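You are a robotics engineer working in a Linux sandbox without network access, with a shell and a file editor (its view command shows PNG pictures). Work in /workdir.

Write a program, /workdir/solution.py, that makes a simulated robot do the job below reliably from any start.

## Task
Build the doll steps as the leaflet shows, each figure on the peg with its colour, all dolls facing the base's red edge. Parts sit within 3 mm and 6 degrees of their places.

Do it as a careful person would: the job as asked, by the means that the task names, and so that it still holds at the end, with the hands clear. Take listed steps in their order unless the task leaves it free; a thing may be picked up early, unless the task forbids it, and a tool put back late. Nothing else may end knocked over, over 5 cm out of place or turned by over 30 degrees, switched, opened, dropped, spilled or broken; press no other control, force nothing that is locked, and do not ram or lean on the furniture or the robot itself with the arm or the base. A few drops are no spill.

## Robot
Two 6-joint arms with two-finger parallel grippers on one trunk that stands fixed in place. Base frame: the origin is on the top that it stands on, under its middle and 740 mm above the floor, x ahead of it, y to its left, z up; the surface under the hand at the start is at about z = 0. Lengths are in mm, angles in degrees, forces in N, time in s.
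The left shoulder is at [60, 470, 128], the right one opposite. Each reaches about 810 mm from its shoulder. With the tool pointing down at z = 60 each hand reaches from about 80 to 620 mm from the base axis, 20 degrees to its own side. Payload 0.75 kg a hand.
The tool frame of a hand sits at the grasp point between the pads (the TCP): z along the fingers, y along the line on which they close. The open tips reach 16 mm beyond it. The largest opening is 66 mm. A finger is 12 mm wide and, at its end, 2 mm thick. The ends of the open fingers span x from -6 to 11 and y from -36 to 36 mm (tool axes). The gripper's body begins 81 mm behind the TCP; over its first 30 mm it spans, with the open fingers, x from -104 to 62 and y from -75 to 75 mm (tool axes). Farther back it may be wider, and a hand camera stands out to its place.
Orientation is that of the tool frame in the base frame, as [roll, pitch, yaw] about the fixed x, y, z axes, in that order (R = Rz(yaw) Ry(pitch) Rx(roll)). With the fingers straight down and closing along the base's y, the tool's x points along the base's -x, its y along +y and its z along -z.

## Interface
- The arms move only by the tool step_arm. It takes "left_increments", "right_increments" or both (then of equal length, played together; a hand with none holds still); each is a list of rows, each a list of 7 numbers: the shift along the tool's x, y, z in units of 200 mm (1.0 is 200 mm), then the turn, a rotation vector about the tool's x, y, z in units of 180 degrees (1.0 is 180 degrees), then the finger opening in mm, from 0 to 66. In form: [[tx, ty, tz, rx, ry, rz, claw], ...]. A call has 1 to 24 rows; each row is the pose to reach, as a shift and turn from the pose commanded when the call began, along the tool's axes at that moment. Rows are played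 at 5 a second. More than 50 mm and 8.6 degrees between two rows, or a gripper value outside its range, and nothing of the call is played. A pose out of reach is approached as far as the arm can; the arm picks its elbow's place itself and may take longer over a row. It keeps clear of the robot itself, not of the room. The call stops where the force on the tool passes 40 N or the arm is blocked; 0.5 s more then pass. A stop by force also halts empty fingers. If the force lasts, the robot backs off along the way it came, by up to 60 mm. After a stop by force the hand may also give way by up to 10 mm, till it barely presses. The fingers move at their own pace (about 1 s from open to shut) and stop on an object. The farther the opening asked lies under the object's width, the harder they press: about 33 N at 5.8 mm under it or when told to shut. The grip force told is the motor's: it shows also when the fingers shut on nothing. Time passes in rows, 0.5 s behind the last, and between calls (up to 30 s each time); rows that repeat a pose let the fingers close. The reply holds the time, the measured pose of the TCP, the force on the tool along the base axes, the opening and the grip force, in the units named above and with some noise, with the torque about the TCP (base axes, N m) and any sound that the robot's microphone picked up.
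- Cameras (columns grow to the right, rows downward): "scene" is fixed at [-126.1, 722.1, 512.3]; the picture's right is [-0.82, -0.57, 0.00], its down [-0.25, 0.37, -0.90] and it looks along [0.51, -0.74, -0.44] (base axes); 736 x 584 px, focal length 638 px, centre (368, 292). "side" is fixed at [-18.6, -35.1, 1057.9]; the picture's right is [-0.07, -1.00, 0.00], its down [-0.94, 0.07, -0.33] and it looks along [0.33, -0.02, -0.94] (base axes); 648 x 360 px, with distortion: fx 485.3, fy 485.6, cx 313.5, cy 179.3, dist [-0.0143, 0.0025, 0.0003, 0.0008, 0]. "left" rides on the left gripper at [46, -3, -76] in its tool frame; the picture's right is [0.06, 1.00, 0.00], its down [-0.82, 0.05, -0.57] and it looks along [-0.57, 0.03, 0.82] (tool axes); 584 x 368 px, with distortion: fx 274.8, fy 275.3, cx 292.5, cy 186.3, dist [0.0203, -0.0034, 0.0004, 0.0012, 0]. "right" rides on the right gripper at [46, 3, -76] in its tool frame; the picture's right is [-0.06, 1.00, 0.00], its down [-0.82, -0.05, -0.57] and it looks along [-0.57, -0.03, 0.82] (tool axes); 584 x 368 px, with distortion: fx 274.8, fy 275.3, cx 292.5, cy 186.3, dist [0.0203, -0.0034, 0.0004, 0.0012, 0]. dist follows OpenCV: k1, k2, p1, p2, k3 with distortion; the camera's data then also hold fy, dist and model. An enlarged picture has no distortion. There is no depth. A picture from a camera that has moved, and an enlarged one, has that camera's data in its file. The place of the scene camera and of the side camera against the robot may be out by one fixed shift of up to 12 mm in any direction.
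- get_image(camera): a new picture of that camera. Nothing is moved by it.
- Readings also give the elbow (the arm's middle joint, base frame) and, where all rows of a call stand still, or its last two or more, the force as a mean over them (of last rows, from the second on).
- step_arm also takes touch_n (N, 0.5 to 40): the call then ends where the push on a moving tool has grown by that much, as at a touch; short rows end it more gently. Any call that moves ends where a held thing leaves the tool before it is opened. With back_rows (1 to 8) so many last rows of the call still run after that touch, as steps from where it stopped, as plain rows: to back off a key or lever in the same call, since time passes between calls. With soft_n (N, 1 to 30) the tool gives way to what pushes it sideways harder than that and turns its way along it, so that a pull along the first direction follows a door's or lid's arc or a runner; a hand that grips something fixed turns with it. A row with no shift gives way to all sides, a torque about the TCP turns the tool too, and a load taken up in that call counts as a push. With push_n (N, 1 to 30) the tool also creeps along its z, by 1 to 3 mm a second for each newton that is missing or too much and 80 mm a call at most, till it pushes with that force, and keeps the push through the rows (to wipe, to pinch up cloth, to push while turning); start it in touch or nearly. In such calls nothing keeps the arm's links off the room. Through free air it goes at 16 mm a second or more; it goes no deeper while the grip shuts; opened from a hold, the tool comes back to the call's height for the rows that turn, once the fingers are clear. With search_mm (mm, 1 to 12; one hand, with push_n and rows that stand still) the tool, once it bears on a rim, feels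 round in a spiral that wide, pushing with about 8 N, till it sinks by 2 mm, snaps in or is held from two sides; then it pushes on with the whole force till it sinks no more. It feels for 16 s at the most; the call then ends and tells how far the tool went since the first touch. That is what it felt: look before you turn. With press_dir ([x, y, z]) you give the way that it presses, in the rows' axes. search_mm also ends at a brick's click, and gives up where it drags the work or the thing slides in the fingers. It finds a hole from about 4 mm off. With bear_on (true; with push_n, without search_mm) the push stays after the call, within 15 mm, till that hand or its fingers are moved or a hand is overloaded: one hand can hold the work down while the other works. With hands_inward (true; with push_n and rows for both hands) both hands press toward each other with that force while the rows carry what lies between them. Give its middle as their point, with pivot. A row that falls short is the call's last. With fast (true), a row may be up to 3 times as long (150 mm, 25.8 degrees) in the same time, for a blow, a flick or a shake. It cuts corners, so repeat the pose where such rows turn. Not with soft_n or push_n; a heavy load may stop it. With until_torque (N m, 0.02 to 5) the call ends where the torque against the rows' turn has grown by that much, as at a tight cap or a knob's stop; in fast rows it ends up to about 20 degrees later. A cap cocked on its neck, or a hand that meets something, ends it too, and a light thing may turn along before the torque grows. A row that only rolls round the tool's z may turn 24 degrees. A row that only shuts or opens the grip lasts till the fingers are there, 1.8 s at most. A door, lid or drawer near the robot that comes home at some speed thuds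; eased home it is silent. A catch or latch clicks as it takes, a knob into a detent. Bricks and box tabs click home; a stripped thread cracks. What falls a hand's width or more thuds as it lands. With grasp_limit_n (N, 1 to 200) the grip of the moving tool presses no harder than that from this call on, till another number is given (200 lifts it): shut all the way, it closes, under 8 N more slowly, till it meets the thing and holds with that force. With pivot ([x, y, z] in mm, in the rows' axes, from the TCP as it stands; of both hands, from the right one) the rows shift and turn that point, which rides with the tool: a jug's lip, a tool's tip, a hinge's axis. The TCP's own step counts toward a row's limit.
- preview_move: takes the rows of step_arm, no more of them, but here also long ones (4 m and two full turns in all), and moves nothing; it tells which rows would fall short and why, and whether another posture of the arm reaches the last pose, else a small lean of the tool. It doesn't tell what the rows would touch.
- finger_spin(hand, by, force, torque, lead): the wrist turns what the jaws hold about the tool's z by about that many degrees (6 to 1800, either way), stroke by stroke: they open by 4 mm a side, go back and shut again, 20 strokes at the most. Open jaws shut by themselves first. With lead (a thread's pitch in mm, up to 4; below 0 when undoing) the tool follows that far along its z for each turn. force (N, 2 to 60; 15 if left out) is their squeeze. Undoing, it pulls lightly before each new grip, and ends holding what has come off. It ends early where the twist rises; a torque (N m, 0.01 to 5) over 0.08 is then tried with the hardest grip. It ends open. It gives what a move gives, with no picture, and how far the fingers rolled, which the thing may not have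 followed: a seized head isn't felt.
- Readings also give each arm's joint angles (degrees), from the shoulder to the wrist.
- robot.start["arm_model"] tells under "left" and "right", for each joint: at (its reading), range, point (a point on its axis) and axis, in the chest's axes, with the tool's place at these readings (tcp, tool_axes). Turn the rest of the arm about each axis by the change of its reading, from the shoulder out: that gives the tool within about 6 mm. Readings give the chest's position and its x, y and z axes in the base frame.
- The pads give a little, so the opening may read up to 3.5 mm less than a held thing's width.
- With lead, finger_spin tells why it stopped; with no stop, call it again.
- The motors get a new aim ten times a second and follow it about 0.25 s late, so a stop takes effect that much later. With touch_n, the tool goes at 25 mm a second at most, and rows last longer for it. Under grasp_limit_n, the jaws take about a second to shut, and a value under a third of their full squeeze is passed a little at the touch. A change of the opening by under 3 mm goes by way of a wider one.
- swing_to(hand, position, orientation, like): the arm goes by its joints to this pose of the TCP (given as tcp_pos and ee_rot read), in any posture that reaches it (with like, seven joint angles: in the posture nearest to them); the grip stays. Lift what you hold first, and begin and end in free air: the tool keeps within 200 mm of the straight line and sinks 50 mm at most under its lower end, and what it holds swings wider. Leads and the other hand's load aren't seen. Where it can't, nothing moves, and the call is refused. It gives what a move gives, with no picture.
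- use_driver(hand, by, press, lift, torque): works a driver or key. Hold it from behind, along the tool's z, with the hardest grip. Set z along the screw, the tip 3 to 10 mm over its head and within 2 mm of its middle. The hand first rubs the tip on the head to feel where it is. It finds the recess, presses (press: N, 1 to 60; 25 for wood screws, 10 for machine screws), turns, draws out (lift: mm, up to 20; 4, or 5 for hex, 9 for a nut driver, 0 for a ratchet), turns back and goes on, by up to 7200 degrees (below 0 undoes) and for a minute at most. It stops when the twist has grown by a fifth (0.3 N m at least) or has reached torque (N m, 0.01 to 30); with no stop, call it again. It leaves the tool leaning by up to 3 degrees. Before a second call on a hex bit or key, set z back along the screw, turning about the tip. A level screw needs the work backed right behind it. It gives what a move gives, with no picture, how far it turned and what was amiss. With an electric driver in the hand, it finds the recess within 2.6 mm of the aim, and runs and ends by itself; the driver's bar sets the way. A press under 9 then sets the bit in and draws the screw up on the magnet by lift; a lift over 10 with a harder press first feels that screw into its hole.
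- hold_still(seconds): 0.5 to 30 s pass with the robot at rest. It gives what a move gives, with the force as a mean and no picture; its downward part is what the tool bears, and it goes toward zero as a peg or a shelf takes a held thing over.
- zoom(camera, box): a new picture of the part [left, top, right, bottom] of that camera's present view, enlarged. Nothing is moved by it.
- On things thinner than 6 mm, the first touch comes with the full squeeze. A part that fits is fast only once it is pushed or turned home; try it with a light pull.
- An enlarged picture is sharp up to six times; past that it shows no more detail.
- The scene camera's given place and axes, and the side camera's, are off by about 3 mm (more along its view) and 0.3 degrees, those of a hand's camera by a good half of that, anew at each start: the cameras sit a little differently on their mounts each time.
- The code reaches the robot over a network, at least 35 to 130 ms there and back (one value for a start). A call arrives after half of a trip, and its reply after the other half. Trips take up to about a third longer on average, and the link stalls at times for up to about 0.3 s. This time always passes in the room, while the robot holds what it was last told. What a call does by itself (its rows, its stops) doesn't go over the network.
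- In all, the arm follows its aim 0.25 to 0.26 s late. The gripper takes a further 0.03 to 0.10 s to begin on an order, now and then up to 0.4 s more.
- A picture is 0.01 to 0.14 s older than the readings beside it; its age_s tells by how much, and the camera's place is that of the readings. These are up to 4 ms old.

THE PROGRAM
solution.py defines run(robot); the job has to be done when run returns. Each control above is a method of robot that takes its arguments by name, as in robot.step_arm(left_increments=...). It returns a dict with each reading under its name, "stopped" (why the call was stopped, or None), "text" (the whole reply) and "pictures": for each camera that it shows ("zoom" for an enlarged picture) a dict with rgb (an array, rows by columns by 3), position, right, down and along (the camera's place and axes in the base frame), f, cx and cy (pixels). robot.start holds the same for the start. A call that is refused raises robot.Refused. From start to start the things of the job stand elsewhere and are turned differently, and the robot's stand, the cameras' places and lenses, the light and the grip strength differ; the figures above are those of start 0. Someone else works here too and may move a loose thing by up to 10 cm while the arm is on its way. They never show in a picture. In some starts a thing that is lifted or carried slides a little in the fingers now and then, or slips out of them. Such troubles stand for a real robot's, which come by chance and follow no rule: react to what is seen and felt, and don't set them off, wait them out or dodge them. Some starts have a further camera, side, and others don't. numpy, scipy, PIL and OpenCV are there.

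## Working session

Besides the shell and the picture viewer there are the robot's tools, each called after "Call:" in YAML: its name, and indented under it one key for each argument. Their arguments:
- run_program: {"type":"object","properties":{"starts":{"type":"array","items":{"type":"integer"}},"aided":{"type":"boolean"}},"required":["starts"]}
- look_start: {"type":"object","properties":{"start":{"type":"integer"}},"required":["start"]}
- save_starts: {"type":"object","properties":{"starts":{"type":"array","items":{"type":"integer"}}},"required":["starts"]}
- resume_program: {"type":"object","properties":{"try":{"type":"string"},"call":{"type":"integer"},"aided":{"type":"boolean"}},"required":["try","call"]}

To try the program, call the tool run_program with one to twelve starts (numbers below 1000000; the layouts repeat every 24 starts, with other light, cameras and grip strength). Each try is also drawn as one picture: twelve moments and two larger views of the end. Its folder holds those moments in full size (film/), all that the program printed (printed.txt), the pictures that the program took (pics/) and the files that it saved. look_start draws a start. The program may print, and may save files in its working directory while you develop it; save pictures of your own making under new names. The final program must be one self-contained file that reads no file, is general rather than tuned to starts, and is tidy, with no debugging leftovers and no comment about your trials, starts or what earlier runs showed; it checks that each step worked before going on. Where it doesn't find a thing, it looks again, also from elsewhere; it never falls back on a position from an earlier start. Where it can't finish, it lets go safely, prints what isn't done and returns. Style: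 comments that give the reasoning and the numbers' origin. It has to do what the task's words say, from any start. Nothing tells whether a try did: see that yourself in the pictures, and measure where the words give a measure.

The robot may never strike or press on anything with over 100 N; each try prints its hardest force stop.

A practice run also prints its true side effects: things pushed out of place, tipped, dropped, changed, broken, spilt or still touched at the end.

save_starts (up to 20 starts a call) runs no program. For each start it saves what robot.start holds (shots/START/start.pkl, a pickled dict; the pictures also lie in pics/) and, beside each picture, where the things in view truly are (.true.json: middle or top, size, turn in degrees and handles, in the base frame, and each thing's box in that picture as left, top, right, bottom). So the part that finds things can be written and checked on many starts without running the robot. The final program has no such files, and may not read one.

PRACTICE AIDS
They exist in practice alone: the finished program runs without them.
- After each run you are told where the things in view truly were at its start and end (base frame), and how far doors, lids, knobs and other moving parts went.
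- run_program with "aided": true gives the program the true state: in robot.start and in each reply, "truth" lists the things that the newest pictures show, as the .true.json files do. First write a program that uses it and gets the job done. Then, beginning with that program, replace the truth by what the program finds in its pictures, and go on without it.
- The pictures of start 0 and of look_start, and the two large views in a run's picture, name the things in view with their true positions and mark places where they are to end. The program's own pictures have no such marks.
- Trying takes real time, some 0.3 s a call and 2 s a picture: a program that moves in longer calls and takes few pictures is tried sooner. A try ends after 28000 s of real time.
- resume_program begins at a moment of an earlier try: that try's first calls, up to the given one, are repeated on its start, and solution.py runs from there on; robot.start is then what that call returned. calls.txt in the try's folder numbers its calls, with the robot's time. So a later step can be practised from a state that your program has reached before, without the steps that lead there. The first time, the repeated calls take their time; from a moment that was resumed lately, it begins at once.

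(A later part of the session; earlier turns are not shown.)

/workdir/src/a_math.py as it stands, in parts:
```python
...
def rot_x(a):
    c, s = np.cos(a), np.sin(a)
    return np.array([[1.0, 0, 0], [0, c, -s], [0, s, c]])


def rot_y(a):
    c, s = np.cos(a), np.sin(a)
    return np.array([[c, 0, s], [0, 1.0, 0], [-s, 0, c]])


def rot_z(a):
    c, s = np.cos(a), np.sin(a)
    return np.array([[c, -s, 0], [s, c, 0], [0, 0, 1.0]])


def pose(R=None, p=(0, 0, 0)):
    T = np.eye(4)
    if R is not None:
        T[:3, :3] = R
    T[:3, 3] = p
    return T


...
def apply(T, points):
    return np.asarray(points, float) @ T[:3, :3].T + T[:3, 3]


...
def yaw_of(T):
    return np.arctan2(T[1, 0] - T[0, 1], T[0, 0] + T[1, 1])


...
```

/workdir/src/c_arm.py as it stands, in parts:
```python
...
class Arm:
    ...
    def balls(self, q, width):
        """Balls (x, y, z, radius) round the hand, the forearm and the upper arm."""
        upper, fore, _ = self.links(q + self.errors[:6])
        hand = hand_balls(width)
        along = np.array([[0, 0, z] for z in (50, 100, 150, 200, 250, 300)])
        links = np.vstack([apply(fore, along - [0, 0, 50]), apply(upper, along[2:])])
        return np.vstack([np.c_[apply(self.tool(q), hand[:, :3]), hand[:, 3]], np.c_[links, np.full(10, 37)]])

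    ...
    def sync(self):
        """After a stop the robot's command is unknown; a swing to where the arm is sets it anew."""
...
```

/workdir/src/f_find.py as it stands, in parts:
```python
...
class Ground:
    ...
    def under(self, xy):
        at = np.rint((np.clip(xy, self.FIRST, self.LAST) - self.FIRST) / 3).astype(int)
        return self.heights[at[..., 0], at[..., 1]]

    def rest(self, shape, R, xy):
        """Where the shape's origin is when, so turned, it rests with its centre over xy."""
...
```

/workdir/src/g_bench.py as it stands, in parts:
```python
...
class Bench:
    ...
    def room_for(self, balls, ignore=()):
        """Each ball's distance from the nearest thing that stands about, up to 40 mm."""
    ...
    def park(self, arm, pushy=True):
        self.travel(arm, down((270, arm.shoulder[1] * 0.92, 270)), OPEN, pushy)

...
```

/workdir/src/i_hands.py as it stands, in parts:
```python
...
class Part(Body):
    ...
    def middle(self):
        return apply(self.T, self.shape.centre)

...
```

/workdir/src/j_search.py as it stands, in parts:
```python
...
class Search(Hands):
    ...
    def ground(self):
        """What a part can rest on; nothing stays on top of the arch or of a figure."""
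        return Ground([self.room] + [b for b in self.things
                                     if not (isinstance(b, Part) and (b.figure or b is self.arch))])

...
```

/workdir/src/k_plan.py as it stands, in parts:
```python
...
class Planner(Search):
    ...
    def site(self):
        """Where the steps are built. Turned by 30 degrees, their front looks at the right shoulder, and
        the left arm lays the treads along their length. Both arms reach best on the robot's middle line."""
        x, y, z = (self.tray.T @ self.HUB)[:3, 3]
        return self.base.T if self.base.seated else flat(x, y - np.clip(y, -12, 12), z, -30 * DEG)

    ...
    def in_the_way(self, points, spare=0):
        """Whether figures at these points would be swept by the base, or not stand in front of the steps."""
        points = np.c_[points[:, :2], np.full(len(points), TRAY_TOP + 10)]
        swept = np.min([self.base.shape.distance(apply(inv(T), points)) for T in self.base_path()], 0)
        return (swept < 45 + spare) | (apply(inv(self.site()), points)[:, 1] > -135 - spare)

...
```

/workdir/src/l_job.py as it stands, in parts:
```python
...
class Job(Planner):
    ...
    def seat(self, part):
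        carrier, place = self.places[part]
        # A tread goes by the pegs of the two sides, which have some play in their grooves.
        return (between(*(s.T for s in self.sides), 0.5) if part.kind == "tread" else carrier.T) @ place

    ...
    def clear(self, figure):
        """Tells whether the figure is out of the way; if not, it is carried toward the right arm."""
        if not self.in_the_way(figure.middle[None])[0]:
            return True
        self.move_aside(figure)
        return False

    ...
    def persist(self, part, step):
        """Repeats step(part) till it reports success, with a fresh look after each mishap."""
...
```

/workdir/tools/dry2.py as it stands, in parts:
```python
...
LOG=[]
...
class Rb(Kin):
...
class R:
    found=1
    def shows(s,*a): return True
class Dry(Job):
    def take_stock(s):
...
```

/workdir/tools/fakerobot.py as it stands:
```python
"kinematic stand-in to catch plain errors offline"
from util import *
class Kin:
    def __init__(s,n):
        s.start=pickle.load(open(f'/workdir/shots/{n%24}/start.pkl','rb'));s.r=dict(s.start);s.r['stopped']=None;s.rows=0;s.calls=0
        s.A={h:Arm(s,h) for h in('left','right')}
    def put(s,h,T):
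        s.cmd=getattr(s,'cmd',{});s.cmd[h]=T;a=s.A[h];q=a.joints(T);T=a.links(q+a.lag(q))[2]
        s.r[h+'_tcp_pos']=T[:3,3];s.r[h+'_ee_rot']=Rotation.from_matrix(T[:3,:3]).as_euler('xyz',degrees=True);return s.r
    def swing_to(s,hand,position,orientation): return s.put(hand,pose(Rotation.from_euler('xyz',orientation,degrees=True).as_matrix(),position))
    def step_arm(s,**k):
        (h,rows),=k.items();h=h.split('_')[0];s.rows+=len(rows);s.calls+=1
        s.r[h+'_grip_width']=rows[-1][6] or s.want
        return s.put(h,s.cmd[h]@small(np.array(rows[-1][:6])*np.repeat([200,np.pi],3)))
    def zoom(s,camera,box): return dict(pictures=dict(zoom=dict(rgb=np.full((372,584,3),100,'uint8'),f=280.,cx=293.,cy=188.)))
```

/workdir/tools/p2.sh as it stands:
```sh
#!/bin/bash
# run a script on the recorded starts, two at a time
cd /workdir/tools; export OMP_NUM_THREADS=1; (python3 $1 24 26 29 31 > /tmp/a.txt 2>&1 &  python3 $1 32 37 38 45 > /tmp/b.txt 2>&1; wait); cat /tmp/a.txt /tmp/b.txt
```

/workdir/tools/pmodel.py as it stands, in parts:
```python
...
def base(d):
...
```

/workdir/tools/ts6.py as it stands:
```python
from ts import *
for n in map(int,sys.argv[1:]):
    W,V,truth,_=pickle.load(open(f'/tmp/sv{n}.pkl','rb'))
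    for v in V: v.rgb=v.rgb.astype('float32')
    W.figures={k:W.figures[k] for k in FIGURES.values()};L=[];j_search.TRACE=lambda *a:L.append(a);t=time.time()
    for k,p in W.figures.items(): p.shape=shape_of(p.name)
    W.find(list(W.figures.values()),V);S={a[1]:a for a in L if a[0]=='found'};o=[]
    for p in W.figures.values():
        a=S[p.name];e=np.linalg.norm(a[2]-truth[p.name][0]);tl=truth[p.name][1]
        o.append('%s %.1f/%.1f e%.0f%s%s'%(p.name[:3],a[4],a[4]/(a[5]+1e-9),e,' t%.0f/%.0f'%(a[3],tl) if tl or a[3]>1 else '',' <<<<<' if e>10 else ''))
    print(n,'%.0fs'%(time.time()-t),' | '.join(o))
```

```bash
cd /workdir/tools; sed -i "s/for v in V: v.rgb=v.rgb.astype('float32')/for v in V: v.rgb=v.rgb.astype('float32');v.gain=W.eyes.gain[v.arm]/" ts6.py; ./p2.sh ts6.py | cut -c1-260; cat > dry3.py <<'EOF'
"fallen large parts on the kinematic stand-in: dry3.py kind seed0 seed1"
from dry2 import *
kind=sys.argv[1]
for seed in range(int(sys.argv[2]),int(sys.argv[3])):
    LOG.clear();rb=Rb(5);j=Dry(rb);j.n=5;rng=np.random.default_rng(seed)
    for a in j.arms: a.sync()
    j.overview=lambda *a:[];j.take_stock();j.base.put(j.site(),j.tray);j.base.seated=True
    for f in j.figures.values():
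        if j.in_the_way(f.middle[None])[0]: j.things.remove(f)
    part={'side':j.sides[seed%2],'tread':j.treads[seed%3],'flip':j.treads[seed%3],'arch':j.arch}[kind]
    for p in j.places:
        if p is part: break
        p.put(j.seat(p),j.places[p][0]);p.seated=True
    j.things.remove(part);G=j.ground();a,b=part.middle[:2],apply(j.seat(part),part.shape.centre)[:2]
    for _ in range(3000):
        Rm=rot_z(rng.uniform(0,6.3))@{'side':rot_y(rng.choice([-1,1])*np.pi/2),'tread':np.eye(3),'flip':rot_x(np.pi),'arch':rot_x(np.pi/2)}[kind]
        xy=a+rng.uniform()*(b-a)+rng.normal(0,35,2);T=pose(Rm,G.rest(part.shape,Rm[None],xy[None])[0]);P=apply(T,part.shape.balls[:,:3])
        if j.room_for(np.c_[P,0*P[:,0]]).min()>-.6 and np.mean(P[:,2]-G.under(P[:,:2])<20)>.6: break
    part.put(T,j.tray);j.things.append(part);t=time.time();m=part.middle
    j.park(j.left);j.park(j.right);ok=j.persist(part,j.assemble);o=[]
    for a in LOG:
        if a[0]=='take': o.append('take'+a[2][0]+str(a[3][:3].round()))
        if a[0]=='meeting': o.append('M'+a[2][0]+str(a[3][:3].round())+('none' if a[4] is None else ''))
        if a[0] in('TROUBLE','noway'): o.append('!'+str(a[-1]))
    print(seed,part.name,m.round(),'%.0f'%(yaw_of(T)/DEG),ok,'%.0fs'%(time.time()-t),' '.join(o),flush=True)
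EOF
sed -i "s/^    def shows(s,\*a): return True/    def shows(s,*a): return True/" dry2.py; sed -i "s/s.r\['stopped'\]=None/s.r['stopped']=None;s.r['text']=''/" fakerobot.py
(timeout 500 python3 dry3.py side 0 8 > /tmp/a.txt 2>&1 & timeout 500 python3 dry3.py arch 0 6 > /tmp/b.txt 2>&1; wait); cat /tmp/a.txt /tmp/b.txt | cut -c1-250
```

```text
Traceback (most recent call last):
  File "/workdir/tools/ts6.py", line 7, in <module>
    W.find(list(W.figures.values()),V);S={a[1]:a for a in L if a[0]=='found'};o=[]
    ~~~~~~^^^^^^^^^^^^^^^^^^^^^^^^^^^^
  File "/workdir/src/j_search.py", line 108, in find
    ground = self.ground()
  File "/workdir/src/j_search.py", line 104, in ground
    if not (isinstance(b, Part) and (b.figure or b is self.arch))])
                                     ^^^^^^^^
AttributeError: 'Part' object has no attribute 'figure'
Traceback (most recent call last):
  File "/workdir/tools/ts6.py", line 7, in <module>
    W.find(list(W.figures.values()),V);S={a[1]:a for a in L if a[0]=='found'};o=[]
    ~~~~~~^^^^^^^^^^^^^^^^^^^^^^^^^^^^
  File "/workdir/src/j_search.py", line 108, in find
    ground = self.ground()
  File "/workdir/src/j_search.py", line 104, in ground
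    if not (isinstance(b, Part) and (b.figure or b is self.arch))])
                                     ^^^^^^^^
AttributeError: 'Part' object has no attribute 'figure'
Trying again, as the first side sits too crooked in the fingers.
While putting it aside: there is no place to put the first side down.
0 first side [330. -64.  42.] -31 True 2s taker[ 12. -40.  18.] Mr[ 0. 15. 55.] !the first side sits too crooked in the fingers
Trying again, as the second side sits too crooked in the fingers.
While putting it aside: there is no place to put the second side down.
Trying again, as the second side sits too crooked in the fingers.
1 second side [404. -57.  42.] 73 False 5s taker[-12. -40.  18.] Mr[ 0. 55. 40.] Ml[ 0. 15. 55.] !the second side sits too crooked in the fingers taker[ 0. 15. 55.] !the second side sits too crooked in the fingers
Trying again, as the first side sits too crooked in the fingers.
While putting it aside: there is no place to put the first side down.
2 first side [311. -54.  42.] 153 True 2s taker[-12. -40.  18.] Mr[ 0. 15. 55.] !the first side sits too crooked in the fingers
Trying again, as the second side sits too crooked in the fingers.
While putting it aside: there is no place to put the second side down.
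Trying again, as the second side sits too crooked in the fingers.
3 second side [431.  -8.  42.] 113 False 5s takel[ 12. -40.  18.] Ml[ 0. 15. 55.] !the second side sits too crooked in the fingers taker[ 0. 15. 55.] !the second side sits too crooked in the fingers
Trying again, as the first side sits too crooked in the fingers.
While putting it aside: there is no place to put the first side down.
4 first side [245.  -7.  42.] -20 True 2s taker[-12. -40.  18.] Mr[ 0. 15. 55.] !the first side sits too crooked in the fingers
Trying again, as the second side sits too crooked in the fingers.
While putting it aside: there is no place to put the second side down.
Trying again, as the second side sits too crooked in the fingers.
5 second side [435. -53.  42.] 144 False 5s takel[ 12. -40.  18.] Ml[ 0. 15. 55.] !the second side sits too crooked in the fingers taker[ 0. 15. 55.] !the second side sits too crooked in the fingers
Trying again, as the first side sits too crooked in the fingers.
While putting it aside: there is no place to put the first side down.
6 first side [341. -62.  42.] -166 True 2s taker[-12. -40.  18.] Mr[ 0. 15. 55.] !the first side sits too crooked in the fingers
Trying again, as the second side sits too crooked in the fingers.
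While putting it aside: there is no place to put the second side down.
Trying again, as the second side sits too crooked in the fingers.
7 second side [ 468. -258.   31.] -45 False 6s taker[-12.  54.  84.] Mr[ 12. -40.  18.] Ml[ 0. 15. 55.] !the second side sits too crooked in the fingers taker[ 0. 15. 55.] !the second side sits too crooked in the fingers
Trying again, as the arch sits too crooked in the fingers.
While putting it aside: there is no place to put the arch down.
Trying again, as the arch sits too crooked in the fingers.
0 arch [432. 128.  24.] -31 False 4s takel[-102.   12.   57.] Ml[64.  0. 82.] Mr[ 0.  0. 94.] !the arch sits too crooked in the fingers takel[ 0.  0. 94.] !the arch sits too crooked in the fingers
Trying again, as the arch sits too crooked in the fingers.
While putting it aside: there is no place to put the arch down.
Trying again, as the arch sits too crooked in the fingers.
1 arch [411. 291.  24.] -175 False 5s takel[102.  12.  57.] Ml[-64.   0.  82.] Mr[ 0.  0. 94.] !the arch sits too crooked in the fingers takel[ 0.  0. 94.] !the arch sits too crooked in the fingers
Trying again, as the arch sits too crooked in the fingers.
While putting it aside: there is no place to put the arch down.
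Trying again, as the arch sits too crooked in the fingers.
2 arch [478. 259.  33.] -97 False 4s takel[ 0. 12. 94.] Ml[-64. -12.  82.] Mr[ 0.  0. 94.] !the arch sits too crooked in the fingers takel[ 0.  0. 94.] !the arch sits too crooked in the fingers
Trying again, as the arch sits too crooked in the fingers.
While putting it aside: there is no place to put the arch down.
Trying again, as the arch sits too crooked in the fingers.
3 arch [406. 152.  24.] 156 False 4s takel[-102.   12.   57.] Ml[64.  0. 82.] Mr[ 0.  0. 94.] !the arch sits too crooked in the fingers takel[ 0.  0. 94.] !the arch sits too crooked in the fingers
Trying again, as the arch sits too crooked in the fingers.
While putting it aside: there is no place to put the arch down.
Trying again, as the arch sits too crooked in the fingers.
4 arch [426. 200.  31.] -164 False 5s takel[64. 12. 82.] Ml[-64.   0.  82.] Mr[ 0.  0. 94.] !the arch sits too crooked in the fingers takel[ 0.  0. 94.] !the arch sits too crooked in the fingers
Trying again, as the arch sits too crooked in the fingers.
While putting it aside: there is no place to put the arch down.
Trying again, as the arch sits too crooked in the fingers.
5 arch [425. 213.  31.] -69 False 4s takel[ 0. 12. 94.] Ml[-64. -12.  82.] Mr[ 0.  0. 94.] !the arch sits too crooked in the fingers takel[ 0.  0. 94.] !the arch sits too crooked in the fingers
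```

```bash
cd /workdir; wc -l src/*; cat src/i_hands.py
```

```text
      0 src/__pycache__
      1 src/_doc.txt
    100 src/a_math.py
    197 src/b_shape.py
    190 src/c_arm.py
    230 src/d_sight.py
    124 src/e_parts.py
    131 src/f_eyes.py
    207 src/f_find.py
    254 src/g_bench.py
    191 src/i_hands.py
    206 src/j_search.py
    218 src/k_plan.py
    262 src/l_job.py
   2311 total
from g_bench import *

# A part goes depth mm down into its joint, once its marks are within across mm of their places.
# The other hand's camera sees that best when it looks along watch (degrees from the part's x).
Joint = namedtuple("Joint", "depth marks across watch")
JOINTS = {"side": Joint(BASE_TOP - GROOVE_FLOOR, np.array([(0, -81, 0), (0, 81, 0)]), 0.5, None),
          "tread": Joint(12, np.array([(-SIDE_X, PEG_Y, 0), (SIDE_X, PEG_Y, 0)]), 0.7, 90),
          "arch": Joint(7, np.array([(-SIDE_X, 0, -7), (SIDE_X, 0, -7)]), 0.7, 90),
          "doll": Joint(8, np.zeros((1, 3)), 0.6, 0), "pot": Joint(8, np.zeros((1, 3)), 0.6, 0)}
# The hand comes in from, and goes back by, so many mm along its fingers.
BACK = shift(0, 0, -55)


class Part(Body):
    """A piece of the kit. kind is base, side, tread, arch, doll or pot."""

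    def __init__(self, name, kind, shape):
        super().__init__(name, shape, np.eye(4))
        self.kind, self.seated, self.figure = kind, False, kind in ("doll", "pot")
        self.yaw_doubt, self.taken_from = np.pi * (kind == "doll"), None
        # The share of its edge points that a picture has to bear out; black hair hides some.
        self.share = 0.45 if self.figure else 0.6

    @property
    def upright(self):
        return self.T[2, 2] > np.cos(20 * DEG)

    @property
    def middle(self):
        return apply(self.T, self.shape.centre)

    def corners(self, margin=0.0):
        return apply(self.T, list(product(*zip(self.shape.lo - margin, self.shape.hi + margin))))

    def spin(self, angle):
        self.local = self.local @ flat(0, 0, 0, angle)


class Hands(Bench):
    """Looking at, taking and setting down single parts."""

    def usual_doubt(self, part):
        if part.parent in (a.hand for a in self.arms):
            if part.kind == "base":
                return part.doubt(shift(*part.parent.T[:3, 3]), (2, 2, 1), (0.5, 0.5, 4))
            return part.doubt(part.parent.T, (1.5, 0.7, 1.5), (1.5, 2, 1))
        if part.seated and not part.figure:
            # The joints have half a millimetre of play, in which the upright parts can lean.
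            return part.doubt(part.T, (0.3, 0.3, 0.2), (0.6 * (part.kind == "arch"), 0.6 * (part.kind == "side"), 0.1))
        if not part.upright:
            return part.level_doubt(2.5, 4, 1.5, 3)
        return part.level_doubt(2.5, 0) if part.figure else part.level_doubt(1.5, 0.7)

    def measure(self, views, doubts=None):
        """Fits the large parts in view, and those that have a doubt given (None for the usual one)."""
        parts = [b for b in self.things if isinstance(b, Part) and not b.figure]
        free = {b: self.usual_doubt(b) for b in parts if any(in_sight(v, b) for v in views)}
        free.update({b: self.usual_doubt(b) if d is None else d for b, d in (doubts or {}).items()})
        result = self.eyes.locate(views, free, [self.tray, *free], self.things)
        TRACE("fit", views, result)
        return result

    def confirm(self, views, part, doubt=None):
        """Measures the part, which has to be about where it is thought to be."""
        held = any(part is a.held for a in self.arms)
        result = self.measure(views, {part: doubt})
        if not result.shows(part, part.share):
            # It may have slid in the fingers, mostly round the line on which they close, or been nudged.
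            wide = part.doubt(part.parent.T, (5, 1, 5), (4, 12, 3)) if held else 3 * self.usual_doubt(part)
            self.measure(views, {part: wide})
            result = self.measure(views, {part: None})
        # A held part may show only edge-on; while the fingers have not shut, it is still between them.
        if not held and not result.shows(part, part.share):
            raise Trouble(f"the {part.name} is not where it was")
        return result

    def read_face(self, arm, doll):
        """Measures a doll and its heading in an enlarged picture."""
        view = self.eyes.snap(arm, doll.corners(6))
        self.confirm([view], doll)
        if doll.kind == "doll":
            turn, doubt = facing(doll, view, [b for b in self.things if b is not doll])
            # A look at the back of the head does not replace a good one at the face that agrees with it.
            if doubt <= doll.yaw_doubt or abs(turn) > 2 * doubt + doll.yaw_doubt:
                doll.spin(turn)
                doll.yaw_doubt = doubt

    def pick(self, arm, part, grasp):
        """Grips the part, with a look from above it and another from between the fingers."""
        cameras = [a for a in self.arms if a is arm or a.held is part]
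        arm.sync()
        self.make_room(arm, part.T @ grasp.T)
        self.travel(arm, part.T @ grasp.T @ BACK, grasp.opening)
        self.confirm([self.eyes.snap(a) for a in cameras], part)
        self.line(arm, part.T @ grasp.T @ shift(0, 0, -22), step=10, within=2.0)
        self.line(arm, part.T @ grasp.T, step=8)
        # Someone may have moved the part while the hand came down.
        self.confirm([self.eyes.snap(a) for a in cameras], part)
        self.settle(arm, part.T @ grasp.T, np.zeros((1, 3)), 1.2, 1.5)
        TRACE("at grasp", six(inv(part.T @ grasp.T) @ arm.hand.T) / spread(1, 1))
        arm.play([arm.aim], 0)
        arm.play([arm.aim])
        TRACE("width", arm.width)
        if not -4.5 < arm.width - grasp.width < 4.5:
            raise Trouble(f"the fingers missed the {part.name}")
        # Shutting centres the part between the pads.
        aside = apply(inv(arm.hand.T) @ part.T, grasp.T[:3, 3])[1]
        part.put(shift(*-aside * arm.hand.T[:3, 1]) @ part.T, arm.hand)
        arm.held, arm.held_width, part.seated = part, arm.width, False

    def lift(self, arm):
        part = arm.held
        self.line(arm, shift(0, 0, 14) @ arm.hand.T, shift(0, 0, 35) @ arm.hand.T, step=6)
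        self.confirm([self.eyes.snap(arm)], part, part.doubt(arm.hand.T, (2, 1, 2), (3, 3, 1)))
        if part.kind == "doll":
            part.yaw_doubt += 2 * DEG
            self.read_face(arm, part)

    def release(self, arm, parent):
        """Opens by 6 mm a side, which keeps the fingers off the neighbours, and backs off."""
        part, arm.held = arm.held, None
        part.put(part.T, parent)
        arm.play([arm.aim], arm.held_width + 12)
        self.line(arm, arm.hand.T @ shift(0, 0, -20), arm.hand.T @ BACK, step=10)

    def set_down(self, arm, T):
        """Stands or lays the held part on open ground at the pose T."""
        part = arm.held
        self.make_room(arm, T @ inv(part.local))
        self.travel(arm, shift(0, 0, 30) @ T @ inv(part.local))
        self.confirm([self.eyes.snap(arm)], part)
        self.line(arm, shift(0, 0, 7) @ T @ inv(part.local), step=8, within=2.0)
        # The soft joints take up the last millimetre, so the part is down before it is let go.
        self.line(arm, shift(0, 0, -1) @ T @ inv(part.local), step=2.5)
        self.release(arm, self.tray)
        part.put(shift(*(part.T - T)[:2, 3]) @ T, self.tray)
        self.confirm([self.eyes.snap(arm)], part)

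    def insert(self, arm, seat):
        """Lowers the held part into its joint, with both cameras on it. seat() is where it belongs."""
        part, watcher = arm.held, self.other(arm)
        depth, marks, across, watch = JOINTS[part.kind]

        def hand(height):
            return shift(0, 0, height) @ seat() @ inv(part.local)

        def height():
            return (apply(part.T, marks) - apply(seat(), marks))[:, 2].max()

        def sight():
            points = np.vstack([apply(seat(), marks), apply(part.T, marks)])
            points = np.vstack([points + np.array(d) for d in product((-22, 22), (-22, 22), (-5, 25))])
            result = self.confirm([self.eyes.snap(arm), self.eyes.snap(watcher, points)], part)
            TRACE("err", part.name, six(inv(seat()) @ part.T) / spread(1, 1))
            if not result.shows(part, 0.35):
                raise Trouble(f"the {part.name} does not show as it should")
            if result.found < 0.45:
                raise Trouble(f"the place for the {part.name} has changed")

        # A tread comes down a little in front of its place, clear of the next step's riser.
        self.make_room(arm, hand(0))
        self.travel(arm, shift(*seat()[:3, 1] * (-8 if part.kind == "tread" else 0)) @ hand(depth + 25))
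        rims = np.vstack([apply(seat(), marks) + [0, 0, depth + z] for z in (0, 10)])
        try:
            self.face(watcher, rims, (170, 210, 260, 320), (20, 35, 50, 62), ignore=[part],
                      prefer=None if watch is None else lambda h: abs(wrap(h - yaw_of(seat()) - watch * DEG)))
        except NoWay:
            print(f"The {part.name} goes in with one camera on it.")
        sight()
        for _ in range(4):
            if self.reach(arm, [hand(depth)], arm.width) < -2:
                raise NoWay(f"the {part.name} sits too crooked in the fingers")
            self.line(arm, hand(depth + 14), hand(depth + 8), step=6)
            for _ in range(3):
                sight()
                before = arm.q
                self.settle(arm, hand(depth), apply(part.local, marks), across, 1.5, hover=6.5)
                if arm.q is before:
                    break
            # The shoulder alone takes the part past the rim; from there the joint guides it.
            lever = np.linalg.norm((arm.hand.T[:3, 3] - arm.shoulder)[:2])
            drop = (height() - depth + 3) / lever
            arm.follow([arm.q + np.eye(6)[1] * drop * share for share in (0.25, 0.5, 0.7, 0.85, 1)])
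            TRACE("entered", six(inv(seat()) @ part.T) / spread(1, 1), arm.force)
            self.line(arm, hand(-1), step=2.5)
            sight()
            if height() < 0.5 * depth:
                return
            TRACE("BLOCKED")
            self.line(arm, shift(0, 0, 12) @ arm.hand.T, step=5)
        raise Trouble(f"the {part.name} does not go in")wc: src/__pycache__: Is a directory
```

```bash
cd /workdir; cat src/l_job.py
```

```text
from k_plan import *


class Job(Planner):
    """The leaflet's steps, each checked, and what to do when one fails."""

    def __init__(self, robot):
        super().__init__(robot)
        self.robot, self.pending = robot, set()
        # For each part in the leaflet's order: what carries it, and its place on that.
        self.places = {side: (self.base, shift(x, 0, GROOVE_FLOOR)) for side, x in zip(self.sides, (-SIDE_X, SIDE_X))}
        for tread, y, top in zip(self.treads, STEP_YS, STEP_TOPS):
            self.places[tread] = (self.base, shift(0, y, top))
        self.places[self.arch] = (self.treads[-1], shift(0, ARCH_Y, TREAD_TOP))
        for tread in self.treads[::-1]:
            for paint, x in reversed(TREADS[tread.name][1].items()):
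                self.places[self.figures[paint]] = (tread, shift(x, PEG_Y, TREAD_TOP))

    def seat(self, part):
        carrier, place = self.places[part]
        # A tread goes by the pegs of the two sides, which have some play in their grooves.
        return (between(*(s.T for s in self.sides), 0.5) if part.kind == "tread" else carrier.T) @ place

    def check(self, part):
        """Notes and tells whether the part, as last measured, is home: to 2 mm and 3.5 degrees."""
        off = inv(self.seat(part)) @ part.T
        marks = JOINTS[part.kind].marks
        turned = part.kind != "pot" and abs(yaw_of(off)) + max(part.yaw_doubt - 2 * DEG, 0) > 3.5 * DEG
        TRACE("check", part.name, six(off) / spread(1, 1), part.yaw_doubt / DEG)
        part.seated = np.linalg.norm(apply(off, marks) - marks, axis=1).max() < 2 and off[2, 2] > 0.997 and not turned
        if part.seated:
            part.put(part.T, self.places[part][0])
        return part.seated

    def mount(self, arm, seat, carrier):
        """Puts the held part into a joint, lets go, and measures where it has come to rest."""
        part = arm.held
        self.insert(arm, seat)
        self.release(arm, carrier)
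        part.put(seat() @ flat(0, 0, 0, yaw_of(inv(seat()) @ part.T) * part.figure), carrier)
        self.confirm([self.eyes.snap(a) for a in self.arms], part, part.doubt(part.T, 2, 0 if part.figure else 2))
        if part.kind == "doll":
            part.yaw_doubt += 2 * DEG
            self.read_face(arm, part)

    def put_aside(self, arm):
        """Takes the held part to its rack or a stopover, as the hand really holds it, or else back."""
        part = arm.held
        rack = None if part.figure else self.tray.T @ shift(*RACKS[part.name])
        for T in [*(sum(self.stopovers(part), []) if part.figure else [rack]), part.taken_from]:
            if T is part.taken_from or self.fits(arm, part, T @ arm.grasp.T, arm.grasp.opening) > 0.3:
                try:
                    TRACE("aside", part.name, T[:3, 3], yaw_of(T) / DEG, T[2, 2])
                    # The sides' and the arch's racks are as tight as their joints.
                    if T is rack and part.kind != "tread":
                        return self.mount(arm, lambda: self.tray.T @ shift(*RACKS[part.name]), self.tray)
                    return self.set_down(arm, T)
                except NoWay:
                    if arm.held is None:
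                        raise
        raise NoWay(f"there is no place to put the {part.name} down")

    def hand_over(self, giver):
        """Passes a large part to the other hand in mid-air, which is how a fallen one is righted."""
        part, taker = giver.held, self.other(giver)
        for grasp in self.takeovers(giver, self.seat(part)):
            T = self.meeting(giver, grasp)
            TRACE("meeting", part.name, giver.name, six(grasp.T) / spread(1, 1), None if T is None else six(T) / spread(1, 1))
            if T is not None:
                with suppress(NoWay):
                    self.make_room(giver, T)
                    self.travel(giver, T)
                    self.pick(taker, part, grasp)
                    self.release(giver, taker.hand)
                if taker.held:
                    return taker
        raise NoWay(f"the {part.name} can't be handed over")

    def take(self, part, seat):
        """Picks the part up by the best plan that the arm can travel to; tells which arm has it."""
        near = [f for f in self.figures.values() if f is not part and f in self.things and not f.seated
                and part.shape.distance(apply(inv(part.T), [f.middle]))[0] < 85]
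        # If figures hem the part in, they are moved first; if they are stuck too, they may be brushed.
        for ignore in ((), near):
            for tries, (arm, grasp) in zip(range(4), self.plans(part, seat, ignore)):
                part.spin(grasp.spin)
                TRACE("take", part.name, arm.name, six(grasp.T) / spread(1, 1), grasp.cost)
                try:
                    part.taken_from = part.T
                    self.pick(arm, part, grasp)
                    self.lift(arm)
                    return arm
                except NoWay as why:
                    TRACE("noway", why)
                    if arm.held:
                        return arm
                    part.spin(-grasp.spin)
            for figure in sorted(near, key=lambda f: np.linalg.norm(f.middle - part.middle)):
                if not ignore and figure not in self.pending and self.options(part, [figure]):
                    self.persist(figure, self.move_aside)
                    return None
        raise NoWay(f"no hand reaches the {part.name}")

    def examine(self, part):
        """Before a figure is taken, its pose has to be known well enough to choose the grasp."""
        if part.figure and not part.upright:
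            self.seek(part)
        if part.figure and (part.yaw_doubt > 12 * DEG or not part.upright):
            self.inspect(part)

    def move_aside(self, figure):
        self.examine(figure)
        arm = self.take(figure, None)
        if arm:
            self.put_aside(arm)
        return arm is not None

    def clear(self, figure):
        """Tells whether the figure is out of the way; if not, it is carried toward the right arm."""
        if not self.in_the_way(figure.middle[None])[0]:
            return True
        self.move_aside(figure)
        return False

    def clear_figures(self):
        """The nearest first, as they may bar the way to the others; then those that could not be had."""
        figures = sorted(self.figures.values(), key=lambda f: np.linalg.norm(f.middle - self.right.shoulder))
        for figure in [f for f in figures if not self.persist(f, self.clear)]:
            if figure in self.things and self.options(figure):
                self.persist(figure, self.clear)

    def set_base(self, base):
        """One stroke of sliding the base over the felt, if it is not at its site yet."""
        self.inspect(base)
        mm, degrees = gap(base.T, self.site())
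        TRACE("base", base.T[:3, 3], yaw_of(base.T) / DEG)
        base.seated = mm < 8 and degrees < 4
        if base.seated:
            return True
        arm, grasp, path = self.base_stroke()
        TRACE("stroke", arm.name, len(path), len(self.base_path()), six(grasp.T) / spread(1, 1))
        self.pick(arm, base, grasp)
        for k in range(1, len(path), 4):
            self.line(arm, *(T @ inv(base.local) for T in path[k:k + 4]), step=20)
            self.confirm([self.eyes.snap(arm)], base)
        self.release(arm, self.tray)
        base.put(flat(*base.T[:2, 3], TRAY_TOP, yaw_of(base.T)), self.tray)
        return False

    def assemble(self, part):
        """One carry of a part toward its place, if it is not there yet."""
        self.examine(part)
        if self.check(part):
            return True
        arm = self.take(part, self.seat(part))
        if arm is None:
            return False
        if part.kind == "pot":
            part.spin(np.arctan2(*-inv(part.local)[:2, 1][::-1]))
        for _ in range(3):
            if not part.figure and not self.can_seat(arm, part, arm.grasp, self.seat(part)):
                arm = self.hand_over(arm)
        if part.yaw_doubt < 4 * DEG and self.can_seat(arm, part, arm.grasp, self.seat(part)):
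            self.mount(arm, lambda: self.seat(part), self.places[part][0])
            return self.check(part)
        self.put_aside(arm)
        return False

    def let_go(self, arm):
        """Frees a hand after a mishap. What it still holds is put aside, or else lowered where it is."""
        part = arm.held
        if part and abs(arm.width - arm.held_width) < 5 and part is not self.base:
            with suppress(NoWay):
                self.line(arm, shift(0, 0, 20) @ arm.hand.T, step=6)
            try:
                return self.put_aside(arm)
            except Trouble as trouble:
                print(f"While putting it aside: {trouble}.")
        if arm.held:
            self.things.remove(part)
            rest = pose(part.T[:3, :3], self.ground().rest(part.shape, part.T[None, :3, :3], part.middle[None, :2])[0])
            self.things.append(part)
            if abs(arm.width - arm.held_width) < 5 and rest[2, 3] < part.T[2, 3]:
                with suppress(Trouble):
                    self.line(arm, rest @ arm.grasp.T, step=5)
            part.put(rest, self.tray)
            arm.held = None
        arm.play([arm.aim], max(arm.grip, arm.width + 12))
        if self.room_for(arm.balls(arm.q, arm.width)).min() < 25:
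            with suppress(NoWay):
                self.line(arm, arm.hand.T @ shift(0, 0, -20), arm.hand.T @ BACK, step=10)

    def recover(self, part):
        """Looks for a part after a mishap, first where it should be."""
        if part in self.things:
            with suppress(Trouble):
                return self.inspect(part)
        self.seek(part)
        self.inspect(part)

    def persist(self, part, step):
        """Repeats step(part) till it reports success, with a fresh look after each mishap."""
        self.pending.add(part)
        astray, mishaps, blocked, done = part not in self.things, 0, 0, False
        for _ in range(14):
            try:
                if astray:
                    self.recover(part)
                astray, done = False, step(part)
            except Trouble as trouble:
                print(f"Trying again, as {trouble}.")
                TRACE("TROUBLE", part.name, trouble)
                reply = self.robot.hold_still(seconds=1)
                for arm in sorted(self.arms, key=lambda a: a.held is not None):
                    arm.take(reply)
                    with suppress(Trouble):
                        self.let_go(arm)
                # What was twice out of reach or out of sight will be so a third time.
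                blocked += isinstance(trouble, NoWay) or part not in self.things
                astray, mishaps = True, mishaps + 1
            if done or mishaps == 6 or blocked == 2:
                break
        self.pending.remove(part)
        return done

    def review(self, part):
        self.inspect(part)
        return self.check(part) or self.assemble(part)

    def build(self):
        for arm in self.arms:
            arm.sync()
        self.take_stock()
        self.clear_figures()
        if not self.persist(self.base, self.set_base):
            return
        for part in self.places:
            # With the sides out of their rack, the figures that stood behind them can be reached.
            if part is self.treads[0]:
                self.clear_figures()
            # Figures stand each for itself; all else carries what follows.
            if not self.persist(part, self.assemble) and part.kind in ("side", "tread"):
                return
        # A later move may have brushed a figure, so each is looked at once more.
        for figure in self.figures.values():
            self.persist(figure, self.review)


def run(robot):
    job = Job(robot)
    TRACE("job", job)
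    try:
        job.build()
    except Trouble as trouble:
        print(f"Giving up, as {trouble}.")
    for arm in job.arms:
        with suppress(Trouble):
            if arm.held:
                job.let_go(arm)
            job.park(arm)
    missing = [part.name for part in job.places if not part.seated]
    print("Not in place: " + ", ".join(missing) + "." if missing else "The doll steps are built.")
```

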